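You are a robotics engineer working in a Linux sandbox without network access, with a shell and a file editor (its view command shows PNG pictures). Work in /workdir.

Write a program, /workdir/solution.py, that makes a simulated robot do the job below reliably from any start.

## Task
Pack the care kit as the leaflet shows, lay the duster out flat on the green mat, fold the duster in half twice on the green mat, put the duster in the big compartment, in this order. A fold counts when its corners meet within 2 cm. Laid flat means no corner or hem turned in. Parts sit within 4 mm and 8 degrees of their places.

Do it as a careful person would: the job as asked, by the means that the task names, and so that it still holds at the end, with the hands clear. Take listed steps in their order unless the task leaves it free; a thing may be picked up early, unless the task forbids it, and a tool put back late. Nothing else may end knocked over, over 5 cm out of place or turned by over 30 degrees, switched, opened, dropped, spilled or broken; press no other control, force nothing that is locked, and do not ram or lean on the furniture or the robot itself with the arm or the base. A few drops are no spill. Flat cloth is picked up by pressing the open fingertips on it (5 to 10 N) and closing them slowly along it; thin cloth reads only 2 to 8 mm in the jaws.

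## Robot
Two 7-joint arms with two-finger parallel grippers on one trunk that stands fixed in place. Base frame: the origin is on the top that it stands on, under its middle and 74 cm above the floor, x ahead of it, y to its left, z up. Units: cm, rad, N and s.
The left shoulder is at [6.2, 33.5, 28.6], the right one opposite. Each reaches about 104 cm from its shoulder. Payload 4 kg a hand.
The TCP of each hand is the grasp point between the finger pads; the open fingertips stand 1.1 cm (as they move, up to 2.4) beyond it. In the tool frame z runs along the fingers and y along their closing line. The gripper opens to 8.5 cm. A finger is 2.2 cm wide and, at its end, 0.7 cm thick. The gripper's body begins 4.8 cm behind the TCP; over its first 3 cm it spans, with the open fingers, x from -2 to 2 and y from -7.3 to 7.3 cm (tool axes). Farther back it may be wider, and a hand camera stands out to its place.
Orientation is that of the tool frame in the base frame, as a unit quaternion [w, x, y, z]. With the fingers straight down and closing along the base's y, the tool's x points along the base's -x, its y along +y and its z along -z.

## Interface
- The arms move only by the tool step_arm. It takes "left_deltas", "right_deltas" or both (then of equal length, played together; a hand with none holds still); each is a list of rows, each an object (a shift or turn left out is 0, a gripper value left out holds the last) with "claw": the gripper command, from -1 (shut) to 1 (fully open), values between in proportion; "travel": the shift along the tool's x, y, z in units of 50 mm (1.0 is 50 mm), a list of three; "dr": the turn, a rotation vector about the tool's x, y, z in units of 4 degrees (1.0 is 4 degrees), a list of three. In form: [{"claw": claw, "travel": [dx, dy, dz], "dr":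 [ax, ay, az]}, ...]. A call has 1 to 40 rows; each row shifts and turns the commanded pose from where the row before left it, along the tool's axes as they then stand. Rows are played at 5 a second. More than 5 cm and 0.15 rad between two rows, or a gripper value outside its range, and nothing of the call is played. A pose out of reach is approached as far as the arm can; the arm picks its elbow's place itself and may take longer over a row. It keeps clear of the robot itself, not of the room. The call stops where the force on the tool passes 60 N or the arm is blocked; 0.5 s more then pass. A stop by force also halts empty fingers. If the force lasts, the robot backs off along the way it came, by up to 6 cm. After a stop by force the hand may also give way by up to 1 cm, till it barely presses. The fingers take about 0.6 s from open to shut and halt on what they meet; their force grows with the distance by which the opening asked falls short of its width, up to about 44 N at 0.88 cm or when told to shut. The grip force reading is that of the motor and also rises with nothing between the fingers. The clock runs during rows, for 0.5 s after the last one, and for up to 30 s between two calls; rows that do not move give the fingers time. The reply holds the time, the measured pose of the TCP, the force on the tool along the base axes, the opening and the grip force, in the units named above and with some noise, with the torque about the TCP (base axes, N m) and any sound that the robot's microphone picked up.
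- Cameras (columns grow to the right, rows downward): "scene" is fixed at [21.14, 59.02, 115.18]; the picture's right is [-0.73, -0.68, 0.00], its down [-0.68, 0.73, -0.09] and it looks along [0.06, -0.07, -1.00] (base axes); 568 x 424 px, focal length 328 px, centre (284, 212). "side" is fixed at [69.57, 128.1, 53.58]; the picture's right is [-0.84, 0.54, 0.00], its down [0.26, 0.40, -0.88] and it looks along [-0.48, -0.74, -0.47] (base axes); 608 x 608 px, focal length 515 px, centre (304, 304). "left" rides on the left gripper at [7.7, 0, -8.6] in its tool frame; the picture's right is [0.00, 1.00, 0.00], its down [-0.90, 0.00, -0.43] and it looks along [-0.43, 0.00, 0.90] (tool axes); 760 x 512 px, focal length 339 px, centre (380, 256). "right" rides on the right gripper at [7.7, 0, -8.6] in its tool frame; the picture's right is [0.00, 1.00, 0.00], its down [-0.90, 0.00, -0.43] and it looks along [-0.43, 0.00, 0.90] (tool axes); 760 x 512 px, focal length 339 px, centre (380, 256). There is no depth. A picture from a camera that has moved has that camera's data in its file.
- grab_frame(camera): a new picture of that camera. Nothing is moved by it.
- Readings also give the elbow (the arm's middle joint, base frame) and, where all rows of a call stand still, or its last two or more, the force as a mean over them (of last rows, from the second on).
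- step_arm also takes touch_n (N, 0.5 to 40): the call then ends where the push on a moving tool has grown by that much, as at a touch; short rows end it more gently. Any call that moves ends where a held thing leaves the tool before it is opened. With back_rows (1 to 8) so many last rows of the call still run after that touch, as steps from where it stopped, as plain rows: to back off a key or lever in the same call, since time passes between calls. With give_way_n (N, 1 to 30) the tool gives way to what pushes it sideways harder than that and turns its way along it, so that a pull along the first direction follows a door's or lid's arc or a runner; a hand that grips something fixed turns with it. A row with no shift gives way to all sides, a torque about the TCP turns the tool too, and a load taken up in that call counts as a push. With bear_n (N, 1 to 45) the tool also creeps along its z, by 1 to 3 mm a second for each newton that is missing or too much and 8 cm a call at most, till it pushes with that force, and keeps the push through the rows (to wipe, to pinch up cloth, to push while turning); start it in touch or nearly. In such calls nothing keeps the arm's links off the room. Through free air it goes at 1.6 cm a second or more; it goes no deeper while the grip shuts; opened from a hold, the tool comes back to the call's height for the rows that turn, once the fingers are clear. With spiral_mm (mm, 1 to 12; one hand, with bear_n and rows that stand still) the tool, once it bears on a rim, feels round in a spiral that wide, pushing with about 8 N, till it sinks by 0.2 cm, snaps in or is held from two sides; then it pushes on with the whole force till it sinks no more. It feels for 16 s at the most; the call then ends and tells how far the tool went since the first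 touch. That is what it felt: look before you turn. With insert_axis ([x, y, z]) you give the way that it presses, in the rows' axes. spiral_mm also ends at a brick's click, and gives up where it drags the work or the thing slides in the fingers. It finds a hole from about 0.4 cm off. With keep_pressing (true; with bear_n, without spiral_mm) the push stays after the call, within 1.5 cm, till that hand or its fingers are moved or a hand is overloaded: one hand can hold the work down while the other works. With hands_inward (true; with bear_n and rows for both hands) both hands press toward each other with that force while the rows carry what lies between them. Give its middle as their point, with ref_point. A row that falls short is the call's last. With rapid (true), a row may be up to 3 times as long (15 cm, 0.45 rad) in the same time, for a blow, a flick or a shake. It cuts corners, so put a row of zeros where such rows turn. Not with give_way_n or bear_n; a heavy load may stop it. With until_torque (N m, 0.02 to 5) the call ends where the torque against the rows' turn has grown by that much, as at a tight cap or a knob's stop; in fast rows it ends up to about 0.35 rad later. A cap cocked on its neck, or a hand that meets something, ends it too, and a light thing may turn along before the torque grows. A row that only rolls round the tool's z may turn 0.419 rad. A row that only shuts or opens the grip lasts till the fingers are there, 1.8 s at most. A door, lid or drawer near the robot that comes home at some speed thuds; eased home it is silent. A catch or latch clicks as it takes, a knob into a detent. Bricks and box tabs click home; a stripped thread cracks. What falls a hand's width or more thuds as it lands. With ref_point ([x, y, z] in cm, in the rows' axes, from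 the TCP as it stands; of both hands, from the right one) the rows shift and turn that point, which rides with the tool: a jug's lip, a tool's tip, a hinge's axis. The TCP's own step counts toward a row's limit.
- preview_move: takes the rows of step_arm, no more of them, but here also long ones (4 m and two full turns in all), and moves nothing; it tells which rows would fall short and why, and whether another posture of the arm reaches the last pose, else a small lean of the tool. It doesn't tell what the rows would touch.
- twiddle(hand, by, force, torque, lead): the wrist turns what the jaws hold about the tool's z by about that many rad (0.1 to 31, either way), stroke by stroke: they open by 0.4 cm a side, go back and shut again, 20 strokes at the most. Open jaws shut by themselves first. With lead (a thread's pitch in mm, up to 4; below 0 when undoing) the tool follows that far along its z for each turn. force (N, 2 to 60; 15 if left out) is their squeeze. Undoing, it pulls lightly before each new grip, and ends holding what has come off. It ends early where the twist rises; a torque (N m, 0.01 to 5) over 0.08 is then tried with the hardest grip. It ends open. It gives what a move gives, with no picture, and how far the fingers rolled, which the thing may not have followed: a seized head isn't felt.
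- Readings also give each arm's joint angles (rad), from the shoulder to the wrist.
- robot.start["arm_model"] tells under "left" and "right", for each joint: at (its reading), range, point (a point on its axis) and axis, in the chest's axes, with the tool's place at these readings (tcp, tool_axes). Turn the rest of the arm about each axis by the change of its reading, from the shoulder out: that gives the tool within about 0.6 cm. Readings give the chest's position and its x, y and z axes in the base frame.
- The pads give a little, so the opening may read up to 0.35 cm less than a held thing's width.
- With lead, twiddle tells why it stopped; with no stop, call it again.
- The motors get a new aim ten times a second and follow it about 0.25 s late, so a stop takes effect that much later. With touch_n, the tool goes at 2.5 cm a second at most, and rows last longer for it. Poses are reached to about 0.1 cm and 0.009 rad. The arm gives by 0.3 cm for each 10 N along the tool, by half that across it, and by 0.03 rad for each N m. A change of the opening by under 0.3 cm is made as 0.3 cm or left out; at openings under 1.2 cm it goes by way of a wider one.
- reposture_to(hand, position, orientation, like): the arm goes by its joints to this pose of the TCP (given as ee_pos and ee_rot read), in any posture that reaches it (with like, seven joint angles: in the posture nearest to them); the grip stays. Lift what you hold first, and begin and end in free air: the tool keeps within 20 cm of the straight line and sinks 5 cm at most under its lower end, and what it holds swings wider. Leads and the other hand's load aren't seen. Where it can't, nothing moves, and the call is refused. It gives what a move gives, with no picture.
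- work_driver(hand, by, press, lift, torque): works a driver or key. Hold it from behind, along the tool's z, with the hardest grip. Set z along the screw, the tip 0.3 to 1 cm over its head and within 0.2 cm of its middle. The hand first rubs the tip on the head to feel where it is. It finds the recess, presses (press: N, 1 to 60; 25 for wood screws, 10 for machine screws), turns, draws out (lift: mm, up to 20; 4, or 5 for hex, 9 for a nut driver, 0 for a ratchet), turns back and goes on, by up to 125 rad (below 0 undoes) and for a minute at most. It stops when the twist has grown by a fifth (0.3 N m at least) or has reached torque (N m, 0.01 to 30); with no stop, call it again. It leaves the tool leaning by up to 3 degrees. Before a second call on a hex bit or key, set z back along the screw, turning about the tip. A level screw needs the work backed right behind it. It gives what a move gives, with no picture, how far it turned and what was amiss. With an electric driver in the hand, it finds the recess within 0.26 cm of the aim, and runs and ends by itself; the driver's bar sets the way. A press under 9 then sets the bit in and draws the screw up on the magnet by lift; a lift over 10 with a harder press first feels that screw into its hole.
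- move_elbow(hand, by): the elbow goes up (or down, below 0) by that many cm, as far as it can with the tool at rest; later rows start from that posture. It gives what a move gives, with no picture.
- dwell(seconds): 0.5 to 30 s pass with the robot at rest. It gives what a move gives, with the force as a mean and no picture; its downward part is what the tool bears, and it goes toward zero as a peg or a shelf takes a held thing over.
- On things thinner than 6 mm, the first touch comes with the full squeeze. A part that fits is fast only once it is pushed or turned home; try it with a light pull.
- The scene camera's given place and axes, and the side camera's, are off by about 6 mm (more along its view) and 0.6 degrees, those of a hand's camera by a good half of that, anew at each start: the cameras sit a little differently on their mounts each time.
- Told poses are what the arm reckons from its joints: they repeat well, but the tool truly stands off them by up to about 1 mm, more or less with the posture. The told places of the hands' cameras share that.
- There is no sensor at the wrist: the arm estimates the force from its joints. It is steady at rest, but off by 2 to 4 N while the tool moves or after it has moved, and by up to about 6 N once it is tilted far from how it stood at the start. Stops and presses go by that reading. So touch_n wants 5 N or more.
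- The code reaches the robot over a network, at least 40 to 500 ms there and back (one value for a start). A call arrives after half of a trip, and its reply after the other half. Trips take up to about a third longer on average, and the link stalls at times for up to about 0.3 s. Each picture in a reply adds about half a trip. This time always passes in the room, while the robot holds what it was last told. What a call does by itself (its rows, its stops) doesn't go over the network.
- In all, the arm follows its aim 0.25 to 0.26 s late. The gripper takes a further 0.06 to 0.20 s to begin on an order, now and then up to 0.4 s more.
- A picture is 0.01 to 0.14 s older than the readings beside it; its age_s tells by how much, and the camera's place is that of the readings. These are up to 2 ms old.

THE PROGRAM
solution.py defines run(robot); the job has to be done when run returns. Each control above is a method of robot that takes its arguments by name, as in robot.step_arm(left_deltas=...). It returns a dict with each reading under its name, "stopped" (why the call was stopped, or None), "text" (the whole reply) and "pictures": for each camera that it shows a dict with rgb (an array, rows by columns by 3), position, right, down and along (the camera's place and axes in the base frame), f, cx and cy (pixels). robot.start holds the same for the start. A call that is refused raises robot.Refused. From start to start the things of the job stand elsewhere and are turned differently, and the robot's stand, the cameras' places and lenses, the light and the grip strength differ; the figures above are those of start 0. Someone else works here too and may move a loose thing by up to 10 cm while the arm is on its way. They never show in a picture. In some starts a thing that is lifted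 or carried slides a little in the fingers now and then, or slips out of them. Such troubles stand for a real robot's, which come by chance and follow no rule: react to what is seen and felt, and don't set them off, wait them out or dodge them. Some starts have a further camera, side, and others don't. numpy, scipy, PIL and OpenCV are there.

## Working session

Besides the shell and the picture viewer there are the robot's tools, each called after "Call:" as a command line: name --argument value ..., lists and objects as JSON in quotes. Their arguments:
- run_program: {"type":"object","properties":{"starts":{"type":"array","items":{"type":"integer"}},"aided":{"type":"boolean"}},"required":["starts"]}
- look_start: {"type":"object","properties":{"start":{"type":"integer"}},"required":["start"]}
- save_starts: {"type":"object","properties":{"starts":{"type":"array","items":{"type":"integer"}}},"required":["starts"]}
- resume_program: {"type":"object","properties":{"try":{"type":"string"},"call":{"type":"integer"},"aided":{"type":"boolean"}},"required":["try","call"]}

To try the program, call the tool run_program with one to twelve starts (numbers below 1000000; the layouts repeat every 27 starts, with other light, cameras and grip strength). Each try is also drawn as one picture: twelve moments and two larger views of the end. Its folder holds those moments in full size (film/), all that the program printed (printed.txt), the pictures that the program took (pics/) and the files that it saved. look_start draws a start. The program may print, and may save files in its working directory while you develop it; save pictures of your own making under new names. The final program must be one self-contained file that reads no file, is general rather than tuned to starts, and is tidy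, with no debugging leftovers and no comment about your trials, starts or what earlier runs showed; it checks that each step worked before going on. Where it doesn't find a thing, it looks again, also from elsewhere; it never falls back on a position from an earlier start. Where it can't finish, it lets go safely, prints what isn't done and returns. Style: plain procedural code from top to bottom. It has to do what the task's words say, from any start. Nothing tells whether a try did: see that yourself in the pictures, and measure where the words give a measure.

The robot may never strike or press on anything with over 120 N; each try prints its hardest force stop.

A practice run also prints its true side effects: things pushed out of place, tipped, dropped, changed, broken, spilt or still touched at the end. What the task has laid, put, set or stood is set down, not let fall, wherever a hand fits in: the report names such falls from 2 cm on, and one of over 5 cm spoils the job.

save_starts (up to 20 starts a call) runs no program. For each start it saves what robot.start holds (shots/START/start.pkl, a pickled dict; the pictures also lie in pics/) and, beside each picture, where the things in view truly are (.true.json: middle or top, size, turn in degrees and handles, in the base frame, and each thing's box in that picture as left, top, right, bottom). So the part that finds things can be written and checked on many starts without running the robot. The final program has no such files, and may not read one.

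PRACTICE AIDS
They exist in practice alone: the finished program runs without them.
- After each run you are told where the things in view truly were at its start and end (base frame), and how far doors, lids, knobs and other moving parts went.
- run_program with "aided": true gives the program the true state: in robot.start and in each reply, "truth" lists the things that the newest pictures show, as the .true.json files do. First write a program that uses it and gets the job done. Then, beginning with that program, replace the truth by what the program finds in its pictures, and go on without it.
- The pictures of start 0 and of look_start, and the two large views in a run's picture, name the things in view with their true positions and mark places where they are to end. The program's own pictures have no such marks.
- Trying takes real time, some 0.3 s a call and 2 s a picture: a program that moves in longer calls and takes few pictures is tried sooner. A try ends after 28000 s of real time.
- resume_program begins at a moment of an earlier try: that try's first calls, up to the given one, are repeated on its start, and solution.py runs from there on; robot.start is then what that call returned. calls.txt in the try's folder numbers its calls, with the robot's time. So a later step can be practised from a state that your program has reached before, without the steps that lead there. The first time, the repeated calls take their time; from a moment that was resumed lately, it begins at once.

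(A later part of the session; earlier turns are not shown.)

View /tmp/a.png

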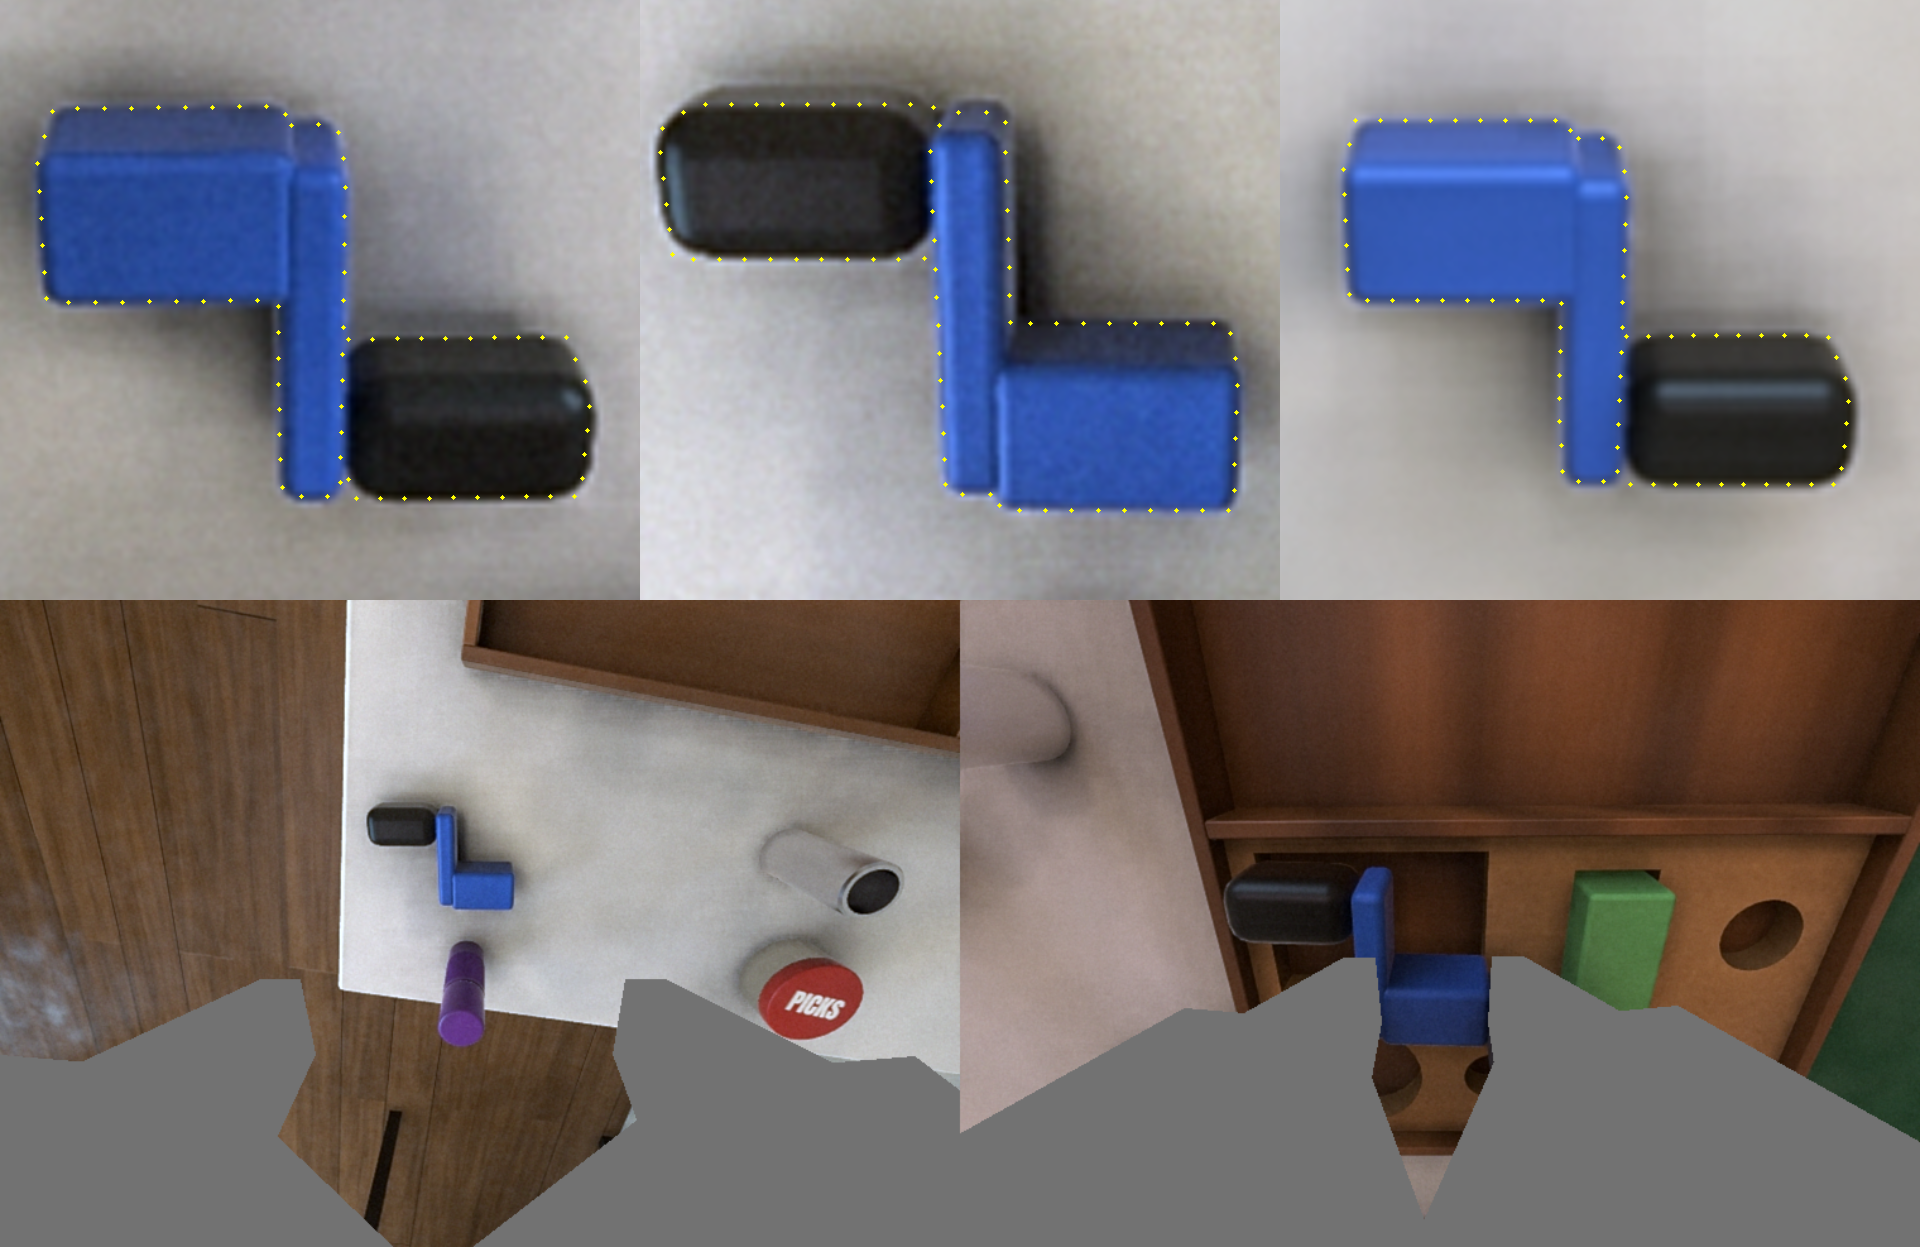

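```bash
cd /workdir; ls; ls src dev runs | head -100; wc -l src/*.py; cat src/head.py src/motion.py
```

```text
dev
layouts.txt
pics
runs
shots
solution.py
src
start0
dev:
build.sh
col.py
common.py
e1.py
e2.py
e3.py
e4.py
e5.py
e6.py
e7.py
fit_parts.py
fit_tray.py
last.sh
mont.py
motion_old.py
off.py
t1.py
t2.py
t3.py
t4.py
util.py

runs:
003_start0
004_start0
005_start1
005_start2
005_start3
005_start4
006_start1
007_start1
008_start3
008_start4
008_start5
008_start6
009_start0
009_start10
009_start11
009_start13
009_start3
009_start4
009_start5
009_start6
010_start0
010_start10
010_start11
010_start18
010_start19
010_start2
010_start22
010_start7

src:
cloth.py
head.py
kin.py
kit.py
motion.py
move0.py
pack.py
see.py
  111 src/cloth.py
   16 src/head.py
   48 src/kin.py
  157 src/kit.py
  241 src/motion.py
   35 src/move0.py
  189 src/pack.py
  115 src/see.py
  912 total
import itertools

import cv2
import numpy as np
from scipy import ndimage, optimize
from scipy.spatial import distance
from scipy.spatial.transform import Rotation

HANDS = ("left", "right")
S = {}


class Unfinished(Exception):
    """A step that could not be done."""



# ---------------------------------------------------------------- poses and moves
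# A pose is [x, y, z, yaw, lean_x, lean_y]: the fingers point down, tipped toward the lean by its length in rad.
# At yaw 0 the hand camera looks toward +x and the fingers close along y.

UPPER_ARM, FOREARM, WRIST = 42.1, 31.4, 31.0
HAND_SPOTS = np.array([[0, 0, -WRIST], [0, 0, -23], [0, 0, -16], [0, 0, -9], [0, 4, -6], [0, -4, -6], [7.7, 0, -8.6], [0, 0, 0]])
OFF_COLUMN = np.array([16, 14, 12.5, 9.5, 8.5, 8.5, 8.5, 7.5])
RADII = np.array([6.5, 6, 5.5, 4.8, 3, 3, 4, 2] + [6.5] * 6)


def rot(v):
    return Rotation.from_rotvec(np.asarray(v, float)).as_matrix()


def rotvec(R):
    return Rotation.from_matrix(R).as_rotvec()


def unit(v):
    v = np.asarray(v, float)
    return v / (np.linalg.norm(v) + 1e-12)


def heading(angle):
    return np.array([np.cos(angle), np.sin(angle)])


def bearing(v):
    return np.arctan2(v[1], v[0])


def wrap(angle, period=2 * np.pi):
    return (angle + period / 2) % period - period / 2


def pose(xy, z, yaw, lean=(0, 0)):
    return np.array([xy[0], xy[1], z, yaw, lean[0], lean[1]], float)


def raised(p, dz):
    return p + [0, 0, dz, 0, 0, 0]


def axes(p):
    return rot([p[5], -p[4], 0]) @ rot([0, 0, p[3]]) @ np.diag([-1.0, 1.0, -1.0])


def place_of(numbers):
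    """The place for a shift and a rotation vector, six numbers in all."""
    place = np.eye(4)
    place[:3, :3], place[:3, 3] = rot(numbers[3:]), numbers[:3]
    return place


def flat_place(xy, z, yaw):
    return place_of([xy[0], xy[1], z, 0, 0, yaw])


def carried(place, points):
    return np.asarray(points, float) @ place[:3, :3].T + place[:3, 3]


def fingertips(gap):
    """How far the fingertips stand beyond the TCP at this opening."""
    return np.sqrt(5.7 ** 2 - (gap / 2 - 0.6) ** 2) - 3.3


def tool_place(p):
    place = np.eye(4)
    place[:3, :3], place[:3, 3] = axes(p), p[:3]
    return place


def pose_of(xyz, R, yaw_near):
    lean = unit(R[:2, 2]) * np.arctan2(np.linalg.norm(R[:2, 2]), -R[2, 2])
    yaw = bearing(-(rot([-lean[1], lean[0], 0]) @ R)[:, 0])
    return pose(xyz, xyz[2], yaw_near + wrap(yaw - yaw_near), lean)


def measured(hand):
    """The pose that the arm reports, with the yaw unwound to match its last joint."""
    reply = S["reply"]
    xyz = np.array(reply[hand + "_ee_pos"])
    R = Rotation.from_quat(np.roll(reply[hand + "_ee_rot"], -1)).as_matrix()
    joint = reply[hand + "_joint angles"][6] * (-1 if hand == "left" else 1)
    return pose_of(xyz, R, bearing(xyz - WRIST * R[:, 2] - S["shoulder"][hand]) - np.pi + joint)


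def opening(hand):
    return S["reply"][hand + "_opening"]


def force(hand):
    return np.array(S["reply"][hand + "_contact_force"])


def rows_along(poses, gaps=None):
    """step_arm rows that lead through the poses, one row for each after the first."""
    rows = []
    for i in range(1, len(poses)):
        R = axes(poses[i - 1])
        row = {"travel": (R.T @ (poses[i][:3] - poses[i - 1][:3]) / 5).tolist(),
               "dr": (rotvec(R.T @ axes(poses[i])) / np.radians(4)).tolist()}
        if gaps is not None:
            row["claw"] = float(np.clip(gaps[i - 1] / 4.25 - 1, -1, 1))
        rows.append(row)
    return rows


def move(paths, step=4.0, gap=None, **options):
    """Plays straight legs through each hand's waypoints, the hands in step. Tells whether no stop came."""
    paths = {h: np.vstack([S["aim"][h], p]) for h, p in paths.items()}
    dense = {h: [p[0]] for h, p in paths.items()}
    for leg in range(1, len(next(iter(paths.values())))):
        count = max(1, int(np.ceil(row_count(np.array([p[leg] - p[leg - 1] for p in paths.values()]), step).max() - 1e-6)))
        while max(np.linalg.norm(rotvec(axes(a).T @ axes(b))) for p in paths.values()
                  for a, b in itertools.pairwise(np.linspace(p[leg - 1], p[leg], count + 1))) > 0.148:
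            count += 1
        for h, p in paths.items():
            dense[h] += list(np.linspace(p[leg - 1], p[leg], count + 1)[1:])
    total = len(next(iter(dense.values()))) - 1
    gaps = None if gap is None else np.interp(np.linspace(0, 1, total), np.linspace(0, 1, np.size(gap)), np.ravel(gap))
    rows = {h: rows_along(d, gaps) for h, d in dense.items()}
    for first in range(0, total, 40):
        S["reply"] = S["robot"].step_arm(**{h + "_deltas": r[first:first + 40] for h, r in rows.items()}, **options)
        short = False
        for h in paths:
            S["aim"][h] = dense[h][min(first + 40, total)]
            off = measured(h) - S["aim"][h]
            short |= np.linalg.norm(off[:3]) > 1.2 or np.abs(off[3:]).max() > 0.08
        log("move", {h: (S["aim"][h], measured(h) - S["aim"][h], force(h), opening(h)) for h in paths}, S["reply"]["stopped"])  # DEV
        if S["reply"]["stopped"] or short:
            log("SHORT", {h: (S["aim"][h], measured(h), S["reply"][h + "_joint angles"]) for h in paths}, S["reply"]["stopped"], remarks())  # DEV
            for h in paths:
                S["aim"][h] = measured(h)
            return False
    return True


def grip(hands, gap):
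    S["reply"] = S["robot"].step_arm(**{h + "_deltas": [{"claw": float(np.clip(gap / 4.25 - 1, -1, 1))}] for h in hands})


def other(hand):
    return HANDS[hand == "left"]


def placed(poses, spots):
    """Where the spots of the tool lie at each of the poses."""
    zero = np.zeros(len(poses))
    R = (Rotation.from_rotvec(np.c_[poses[:, 5], -poses[:, 4], zero]) * Rotation.from_rotvec(np.c_[zero, zero, poses[:, 3]])).as_matrix()
    return poses[:, None, :3] + (np.asarray(spots) * [-1, 1, -1]) @ R.transpose(0, 2, 1)


def skeleton(hand, poses):
    """Points along the arm at each pose, with the elbow up: the wrist comes first and the elbow last."""
    spots, top = placed(poses, HAND_SPOTS), S["shoulder"][hand]
    wrist = spots[:, 0]
    reach = np.linalg.norm(wrist - top, axis=1, keepdims=True)
    out = (wrist - top) / reach
    up = ([0, 0, 1] - out * out[:, 2:]) / np.sqrt(1.0001 - out[:, 2:] ** 2)
    along = np.clip((UPPER_ARM ** 2 - FOREARM ** 2 + reach ** 2) / (2 * reach), 0, UPPER_ARM)
    elbow = top + along * out + np.sqrt(UPPER_ARM ** 2 - along ** 2) * up
    links = [end + (elbow - end) * share for end, share in ((top, 0.25), (top, 0.5), (top, 0.75), (wrist, 0.33), (wrist, 0.67), (top, 1))]
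    return np.concatenate([spots, np.stack(links, 1)], 1)


def strain(hand, poses, beside):
    """For each pose, by how many cm it misses being easy: in reach, off the joints' ends, the left column and the other arm."""
    arm, top = skeleton(hand, poses), S["shoulder"][hand]
    wrist = arm[:, 0] - top
    reach = np.linalg.norm(wrist, axis=1)
    forward = np.sum((arm[:, -1] - top)[:, :2] * heading(bearing(wrist.T)).T, axis=1)
    turn = np.abs(poses[:, 3] - bearing(wrist.T) + np.pi)
    spots = arm[:, :len(HAND_SPOTS)]
    column = (OFF_COLUMN - np.linalg.norm(spots[..., :2] - S["shoulder"]["left"][:2], axis=2)) * (spots[..., 2] < 42)
    apart = distance.cdist(arm.reshape(-1, 3), skeleton(other(hand), beside[None])[0]).reshape(len(poses), len(RADII), -1)
    overlap = (RADII + RADII[:, None] - apart).max((1, 2))
    return np.maximum(0, [26.5 - reach, reach - 71.5, 6 - forward, 30 * (turn - 2.75), column.max(1), overlap]).sum(0)


def eased(hand, p, beside):
    """The pose, leaned as little as is needed to make it easy."""
    if strain(hand, p[None], beside)[0] == 0:
        return p
    best = p
    for size in (1.1, 0.25, 0.06):
        poses = np.tile(best, (121, 1))
        poses[:, 4:] += np.mgrid[-1:1:11j, -1:1:11j].reshape(2, -1).T * size
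        best = poses[np.argmin(strain(hand, poses, beside) + 4 * np.sum((poses[:, 4:] - p[4:]) ** 2, axis=1))]
    return best


def both_eased(poses):
    """The poses of one hand or of both, eased with the other hand where it will be."""
    now = dict(S["aim"], **poses)
    for hand in sorted(poses, reverse=True) * len(poses):
        now[hand] = eased(hand, poses[hand], now[other(hand)])
    return {hand: now[hand] for hand in poses}


def glide(paths, step=4.0, **options):
    """Like move, but the hands lean on the way wherever they have to."""
    out = {h: [S["aim"][h]] for h in paths}
    full = {h: [S["aim"][h]] + list(p) for h, p in paths.items()}
    for leg in range(1, len(next(iter(full.values())))):
        spans = np.array([p[leg] - p[leg - 1] for p in full.values()])
        shares = np.linspace(0, 1, 1 + int(np.ceil(row_count(spans, 2.5).max() / 2 + 1e-6)))[1:]
        marks = [both_eased({h: p[leg - 1] + t * (p[leg] - p[leg - 1]) for h, p in full.items()}) for t in shares]
        marks = {h: np.array([out[h][-1]] + [m[h] for m in marks]) for h in paths}
        cost = np.r_[0, np.cumsum(np.max([row_count(np.diff(m, axis=0), step) for m in marks.values()], axis=0) + 1e-9)]
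        at = np.linspace(0, cost[-1], int(np.ceil(cost[-1])) + 1)[1:]
        for h, m in marks.items():
            out[h] += list(np.column_stack([np.interp(at, cost, m[:, k]) for k in range(6)]))
    return move({h: p[1:] for h, p in out.items()}, step=4.9, **options)


def row_count(spans, step):
    return np.maximum(np.linalg.norm(spans[:, :3], axis=1) / step, np.linalg.norm(spans[:, 3:], axis=1) / 0.135)


def raise_elbows():
    """Brings an elbow that has swung aside back over its arm."""
    for hand in HANDS:
        top = skeleton(hand, measured(hand)[None])[0, -1]
        if np.linalg.norm(top - S["reply"][hand + "_elbow"]) > 5:
            before = S["reply"][hand + "_joint angles"], S["reply"]["clock"]  # DEV
            S["reply"] = S["robot"].move_elbow(hand=hand, by=20)
            S["aim"][hand] = measured(hand)
            log("elbow", hand, before, S["reply"][hand + "_joint angles"], top - S["reply"][hand + "_elbow"], remarks())  # DEV


def begin(robot):
    S.update(robot=robot, reply=robot.start, mount={}, white={}, shoulder={})
    for hand in HANDS:
        joints = np.add(robot.start["arm_model"][hand]["point"], robot.start["chest position"])
        S["shoulder"][hand] = np.r_[joints[0, :2], joints[1, 2]]
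    S["aim"] = {hand: measured(hand) for hand in HANDS}
```

```bash
cd /workdir; cat src/see.py src/kit.py
```

```text
# ---------------------------------------------------------------- pictures
# A colour is a range of hue in degrees, one of saturation and one of brightness, with the bare table as white.
COLOURS = {"blue": (200, 245, 0.38, 1, 0.08, 9), "purple": (252, 310, 0.28, 1, 0.1, 9), "red": (-20, 12, 0.5, 1, 0.15, 9),
           "green": (98, 130, 0.33, 1, 0.2, 9), "lemon": (41, 98, 0.4, 1, 0.1, 9), "black": (0, 360, 0, 0.45, 0, 0.33),
           "pale": (0, 360, 0, 0.25, 0.33, 9), "mat": (115, 170, 0.25, 1, 0.08, 0.75)}


def picture(hand="left"):
    shot = S["robot"].grab_frame(camera=hand)["pictures"][hand]
    keep(shot, hand)  # DEV
    return prepared(shot, hand, tool_place(measured(hand)), opening(hand))


def prepared(shot, camera, tool, gap):
    """A view: the picture with the bare table as white and the fingers blanked out, and its camera's place and axes."""
    rgb = shot["rgb"].astype(np.float32)
    if camera not in S["white"]:
        px = rgb[::4, ::4].reshape(-1, 3) + 1
        pale = px[(px[:, 2] > 0.6 * px[:, 0]) & (px[:, 1] < 1.1 * px[:, 0]) & (px[:, 2] < 1.05 * px[:, 0])]
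        S["white"][camera] = np.median(pale[pale.sum(1) > 0.7 * np.percentile(pale.sum(1), 95)], axis=0)
    img = rgb / S["white"][camera]
    told = np.array(shot["position"], float), np.column_stack([shot["right"], shot["down"], shot["along"]])
    view = dict(img=img, hsv=cv2.cvtColor(cv2.GaussianBlur(img, (0, 0), 0.7), cv2.COLOR_RGB2HSV), masks={}, told=told,
                f=shot["f"], centre=np.array([shot["cx"], shot["cy"]]) - 0.5)
    view = mounted(view, S["mount"].get(camera, np.zeros(6)))
    half, tip = gap / 2, fingertips(gap)
    finger = [(1.25, half, tip + 0.1), (1.25, half + 1, tip + 0.1), (1.4, half, tip - 4), (1.8, half + 3.3, tip - 4.5)]
    knuckle = [(1.8, half, tip - 3.7), (2.2, half + 3.6, tip - 3.7), (2.5, 7.5, -6), (2.5, 0, -6)]
    for spots, side in itertools.product((finger, knuckle), (-1, 1)):
        uv = project(view, carried(tool, [(x * face, y * side, z) for x, y, z in spots for face in (-1, 1)]))
        cv2.fillConvexPoly(img, cv2.convexHull(np.int32(uv)), (np.nan,) * 3)
    return view


def mounted(view, error):
    """The view with its camera shifted and turned on its mount by the six numbers of error."""
    at, R = view["told"]
    return dict(view, at=at + R @ error[:3], R=R @ rot(error[3:]))


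def mask_of(view, colour):
    if colour not in view["masks"]:
        low, high, pale, rich, dark, bright = COLOURS[colour]
        hue, saturation, value = np.moveaxis(view["hsv"], -1, 0)
        inside = ((hue - low) % 360 <= high - low) & (saturation >= pale) & (saturation <= rich) & (value >= dark) & (value < bright)
        view["masks"][colour] = inside + 0 * view["img"][..., 0]
    return view["masks"][colour]


def project(view, points):
    d = (np.asarray(points, float) - view["at"]) @ view["R"]
    return view["centre"] + view["f"] * d[..., :2] / np.maximum(d[..., 2:], 1e-3)


def on_plane(view, uv, z):
    d = (np.asarray(uv, float) - view["centre"]) / view["f"]
    ray = np.concatenate([d, np.ones_like(d[..., :1])], -1) @ view["R"].T
    return view["at"] + ray * ((z - view["at"][2]) / ray[..., 2:])


def sample(img, uv):
    """Bilinear values at the pixel places; nan outside of the picture."""
    uv = np.asarray(uv, np.float32)
    flat = uv.reshape(-1, uv.shape[-2], 2)
    out = cv2.remap(img, flat[..., 0], flat[..., 1], cv2.INTER_LINEAR, borderValue=(np.nan,) * 3)
    return out.reshape(uv.shape[:-1] + img.shape[2:])


def from_above(view, img, corner, size, z, cell):
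    """An image of the view as a map of the plane at height z: rows run along x, columns along y."""
    x, y = np.meshgrid(*[corner[k] + cell * np.arange(int(size[k] / cell)) for k in (0, 1)], indexing="ij")
    return sample(img, project(view, np.dstack([x, y, np.full_like(x, z)])))


def edges_near(view, uv, normal, reach, colour=None):
    """The best edge within reach along each outward normal: where the colour ends or, with none, where a pocket's rim is."""
    steps = np.arange(-reach - 2, reach + 2.1, 0.5)
    line = uv[:, None] + steps[:, None] * normal[:, None]
    img = sample(view["img"], line)
    rise = img[:, 6:-2] - img[:, 2:-6]
    if colour is None:
        strength = rise[..., 0] - 2 * np.maximum(0, img[:, 8:, 2] - 0.75 * img[:, 8:, 0])
    else:
        mask = sample(mask_of(view, colour), line)
        strength = np.linalg.norm(rise, axis=2) * mask[:, :-8] * (1 - mask[:, 8:])
    strength = np.nan_to_num(strength)
    k = 1 + np.argmax(strength[:, 1:-1], axis=1)
    before, peak, after = [strength[np.arange(len(uv)), k + d] for d in (-1, 0, 1)]
    shift = steps[k + 4] + 0.25 * np.clip((after - before) / np.maximum(2 * peak - before - after, 1e-6), -1, 1)
    return uv + shift[:, None] * normal, peak > 0.08


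def edge_fit(outlines, pixels, start, spread, reaches):
    """Varies the numbers, about as far as their spread allows, until a model's outlines lie on the pictures' edges.

    outlines(numbers) lists (view, model points, their outward normals in the picture, colour), and
    pixels(numbers, view, points) projects such points. Returns the numbers and the share of the outlines that was matched.
    """
    numbers = start = np.array(start, float)
    for reach in reaches:
        found, total = [], 0
        for view, points, normal, colour in outlines(numbers):
            uv = pixels(numbers, view, points)
            edge, good = edges_near(view, uv, normal, reach, colour)
            found.append((view, points[good], normal[good], edge[good]))
            total += np.sum(np.isfinite(sample(view["img"], uv)[:, 0]))

        def misfit(scaled):
            return np.concatenate([np.sum((pixels(start + scaled * spread, v, p) - e) * n, axis=1) for v, p, n, e in found] + [scaled])

        fit = optimize.least_squares(misfit, (numbers - start) / spread, loss="soft_l1", f_scale=0.5, max_nfev=8)
        numbers = start + fit.x * spread
    return numbers, np.sum(np.abs(fit.fun[:-len(start)]) < 1.2) / max(total, 20)


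# ---------------------------------------------------------------- the case and the parts
# A place is a 4 x 4 matrix. The case's x runs from the tray to the big compartment; a part's origin is the middle of its foot.
# A size is (length, width) for a rectangle and (diameter,) for a circle. A solid is (colour, middle, size, foot z, top z).
# A hold is the point between the fingertips, the hand's yaw on the part, the part's width there and the least height of the tips
# in the case. A part that is not round fits its pocket in so many ways, with this turn.
CASE_SIZE, RIM_Z, TRAY_Z, FLOOR_Z = np.array([33.0, 20.0]), 2.6, 1.8, 0.6
COMPARTMENT = np.array([6.5, 0.0])
PARTS = {
    "fret eraser": dict(pocket=(-6.95, -2.05), hole=(4.55, 2.55), turn=0, ways=2,
                        holds=[((0, 0, 1.4), 0, 2.4, 2.0), ((0, 0, 1.65), np.pi / 2, 4.4, 2.7)],
                        solids=[("green", (0, 0), (4.32, 2.32), 0.06, 2.74)]),
    "string winder": dict(pocket=(-6.55, 5.35), hole=(4.95, 6.95), turn=-np.pi / 2, ways=1, patch=(1.3, -0.85),
                          holds=[((1.65, -1.4, 1.0), np.pi / 2, 3.5, 2.0), ((2.0, -1.43, 1.0), 0, 1.8, 2.0)],
                          solids=[("blue", (2.0, -1.43), (2.76, 1.78), 0.06, 2.14), ("blue", (0.25, 0.0), (0.62, 4.36), 0.06, 2.14),
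                                  ("black", (-1.75, 1.55), (3.0, 1.6), 0.3, 1.9)]),
    "steel slide": dict(pocket=(-6.95, -7.05), hole=(2.55,), hollow=True, holds=[((0, 0, 3.0), 0, 2.4, 2.7)],
                        solids=[("black", (0, 0), (1.82,), 5.5, 5.5), (None, (0, 0), (2.4,), 0, 5.5)]),
    "pick tin": dict(pocket=(-12.95, 6.45), hole=(4.75,), holds=[((0, 0, 1.7), 0, 4.65, 2.7)],
                     solids=[("red", (0, 0), (4.6,), 2.15, 2.97)]),
    "cleaner bottle": dict(pocket=(-12.95, -7.15), hole=(3.35,), holds=[((0, 0, 3.7), 0, 3.2, 2.7)],
                           solids=[("blue", (0, 0), (1.86,), 7.05, 8.45), ("blue", (0, 0), (3.2,), 1.6, 5.4), (None, (0, 0), (3.1,), 5.6, 6.2)]),
    "lemon oil bottle": dict(pocket=(-12.95, -2.75), hole=(2.75,), holds=[((0, 0, 2.9), 0, 2.6, 2.7)],
                             solids=[("lemon", (0, 0), (2.56,), 0.08, 5.2), ("black", (0, 0), (1.8,), 6.0, 7.45)]),
    "string wax stick": dict(pocket=(-12.95, 1.35), hole=(2.15,), holds=[((0, 0, 3.5), 0, 2.0, 2.7)],
                             solids=[("purple", (0, 0), (1.93,), 0.08, 6.34)]),
}


def border(middle, size, z, count=24):
    """Points around a circle or a rectangle at the height z, counter-clockwise."""
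    around = heading(np.pi / 4 + np.arange(count) * 2 * np.pi / count).T
    if len(size) == 2:
        around /= np.abs(around).max(1, keepdims=True)
    return np.c_[middle + around * size / 2, np.full(count, z)]


def corners_of(solid):
    _, middle, size, foot, top = solid
    return np.vstack([border(middle, size, z, 24 if len(size) == 1 else 4) for z in (foot, top)])


def outward(along):
    """Normals of an outline that runs clockwise on the screen."""
    return along[:, ::-1] * [1, -1] / (np.linalg.norm(along, axis=1, keepdims=True) + 1e-9)


def fit_case(views, case, calibrate=False):
    """Fits the pockets' rims: the case's place, the left camera's error and the share that was matched."""
    rims = [border(part["pocket"], part["hole"], TRAY_Z, 32) for part in PARTS.values()]
    points = np.vstack([(r + np.roll(r, 1, 0)) / 2 for r in rims])
    along = np.vstack([np.roll(r, 1, 0) - r for r in rims])

    def pixels(numbers, view, points):
        return project(mounted(view, numbers[3:]) if calibrate else view, carried(flat_place(numbers, 0, numbers[2]), points))

    def outlines(numbers):
        return [(v, points, outward(pixels(numbers, v, points + along / 10) - pixels(numbers, v, points)), None) for v in views]

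    start = np.r_[case[:2, 3], bearing(case[:, 0]), [0] * 6 * calibrate]
    spread = np.r_[1, 1, 0.02, [0.4, 0.4, 0.4, 0.007, 0.007, 0.007] * calibrate]
    numbers, share = edge_fit(outlines, pixels, start, spread, (14, 7, 4, 2) if calibrate else (8, 3, 2))
    return flat_place(numbers, 0, numbers[2]), numbers[3:], share


def search_case(view):
    """The rough place of the case, from the pattern of the tray's pockets, or None."""
    cell, corner = 0.3, view["at"][:2] - 45
    cork = np.nan_to_num(from_above(view, view["img"][..., 0] - view["img"][..., 2], corner, (90, 90), TRAY_Z, cell))
    middle = np.mean([p["pocket"] for p in PARTS.values()], axis=0)
    best = (0.45, None)
    for yaw in np.radians(np.arange(0, 360, 4)):
        pattern, used = np.ones((81, 81), np.float32), np.zeros((81, 81), np.float32)
        shapes = [(used, 1, (-9.6, 0), (12.4, 18.6))] + [(pattern, 0, p["pocket"], p["hole"]) for p in PARTS.values()]
        for canvas, value, at, size in shapes:
            ring = carried(flat_place((0, 0), 0, yaw), border(at - middle, size, 0))
            cv2.fillPoly(canvas, [np.int32(ring[:, 1::-1] / cell + 40.5)], value)
        pattern = (pattern - pattern[used > 0].mean()) * used
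        match = cv2.matchTemplate(cork, pattern / np.sum(pattern ** 2), cv2.TM_CCORR) / 0.2
        if match.max() > best[0]:
            spot = corner + cell * (np.array(np.unravel_index(match.argmax(), match.shape)) + 40)
            best = match.max(), flat_place(spot, 0, yaw) @ flat_place(-middle, 0, 0)
    S["match"] = best[0]  # DEV
    return best[1]


def silhouettes(name, place, views):
    """For each view and coloured solid of the part: points of its free outline, their normals in the picture and its colour."""
    solids, out = PARTS[name]["solids"], []
    for view in views:
        corners = [corners_of(solid) for solid in solids]
        flat = [project(view, carried(place, c)).astype(np.float32) for c in corners]
        hulls = [cv2.convexHull(uv, returnPoints=False).ravel() for uv in flat]
        for i, (colour, _, _, _, top) in enumerate(solids):
            if colour is None:
                continue
            hull = np.r_[hulls[i], hulls[i][0]]
            sides = np.diff(flat[i][hull], axis=0)
            run = np.r_[0, np.cumsum(np.linalg.norm(sides, axis=1) + 1e-6)]
            at = (np.arange(32) + 0.5) * run[-1] / 32
            points = np.column_stack([np.interp(at, run, c) for c in corners[i][hull].T])
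            normal = outward(sides[np.searchsorted(run, at) - 1])
            outside = project(view, carried(place, points)) + 1.5 * normal
            free = np.ones(32, bool)
            for k, solid in enumerate(solids):
                if k != i and (solid[4] > top or solid[0] == colour and solid[4] == top):
                    ring = flat[k][hulls[k]]
                    free &= np.any(np.sum((outside[:, None] - ring) * outward(np.roll(ring, -1, 0) - ring), axis=2) > 0, axis=1)
            if free.any():
                out.append((view, points[free], normal[free], colour))
    return out


def fit_part(name, place, views, spread, reach=10):
    """Fits the part's outline, shifting and turning it along the base's axes by about the spread: its place and the matched share."""
    def moved(numbers):
        change = place_of(numbers)
        change[:3, 3] += place[:3, 3] - change[:3, :3] @ place[:3, 3]
        return change @ place

    numbers, share = edge_fit(lambda n: silhouettes(name, moved(n), views), lambda n, view, points: project(view, carried(moved(n), points)),
                              np.zeros(6), np.maximum(spread, 1e-4), (reach, 4, 2))
    return moved(numbers), share


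def likeness(name, place, views):
    """How well the part's colours fill its outlines at this place and stop there, from -1 to 1."""
    marks = []
    for view, points, normal, colour in silhouettes(name, place, views):
        uv = project(view, carried(place, points))
        margin = 0.2 * view["f"] / np.linalg.norm(place[:3, 3] - view["at"])
        outer = uv + margin * normal
        around = sample(mask_of(view, "pale"), outer) if PARTS[name].get("hollow") else 1 - sample(mask_of(view, colour), outer)
        marks.append(sample(mask_of(view, colour), uv - margin * normal) + around - 1)
    marks = np.concatenate(marks)
    return np.nansum(marks) / (np.isfinite(marks).sum() + 8)


def search_part(name, views):
    """The part's place, from the patches of its colour in the views, or None."""
    colour, _, size, foot, top = PARTS[name]["solids"][0]
    anchor = np.r_[PARTS[name].get("patch", (0, 0)), (foot + top) / 2]
    yaws = np.arange(0, 2 * np.pi, np.pi / 12) if "turn" in PARTS[name] else [0]
    seeds = []
    for view in views:
        _, _, boxes, centres = cv2.connectedComponentsWithStats(np.uint8(mask_of(view, colour) > 0))
        for pixels, uv in zip(boxes[1:, 4], centres[1:]):
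            spot = on_plane(view, uv, anchor[2])
            seen = pixels * (np.dot(spot - view["at"], view["R"][:, 2]) / view["f"]) ** 2
            if 0.3 < seen / (size[0] * size[-1]) < 8 and np.linalg.norm(spot - view["at"]) < 70:
                seeds += [(flat_place(spot, 0, yaw) @ flat_place(-anchor, 0, 0), view) for yaw in yaws]
    seeds.sort(key=lambda seed: -likeness(name, seed[0], [seed[1]]))
    fits = [fit_part(name, place, views, [1, 1, 0, 0, 0, 0.3 * (len(yaws) > 1)])[0] for place, _ in seeds[:6]]
    place = max(fits, key=lambda place: likeness(name, place, views), default=None)
    S["share"] = sorted([round(likeness(name, p, views), 2) for p in fits])[::-1]  # DEV
    return place if fits and likeness(name, place, views) > 0.4 else None
```

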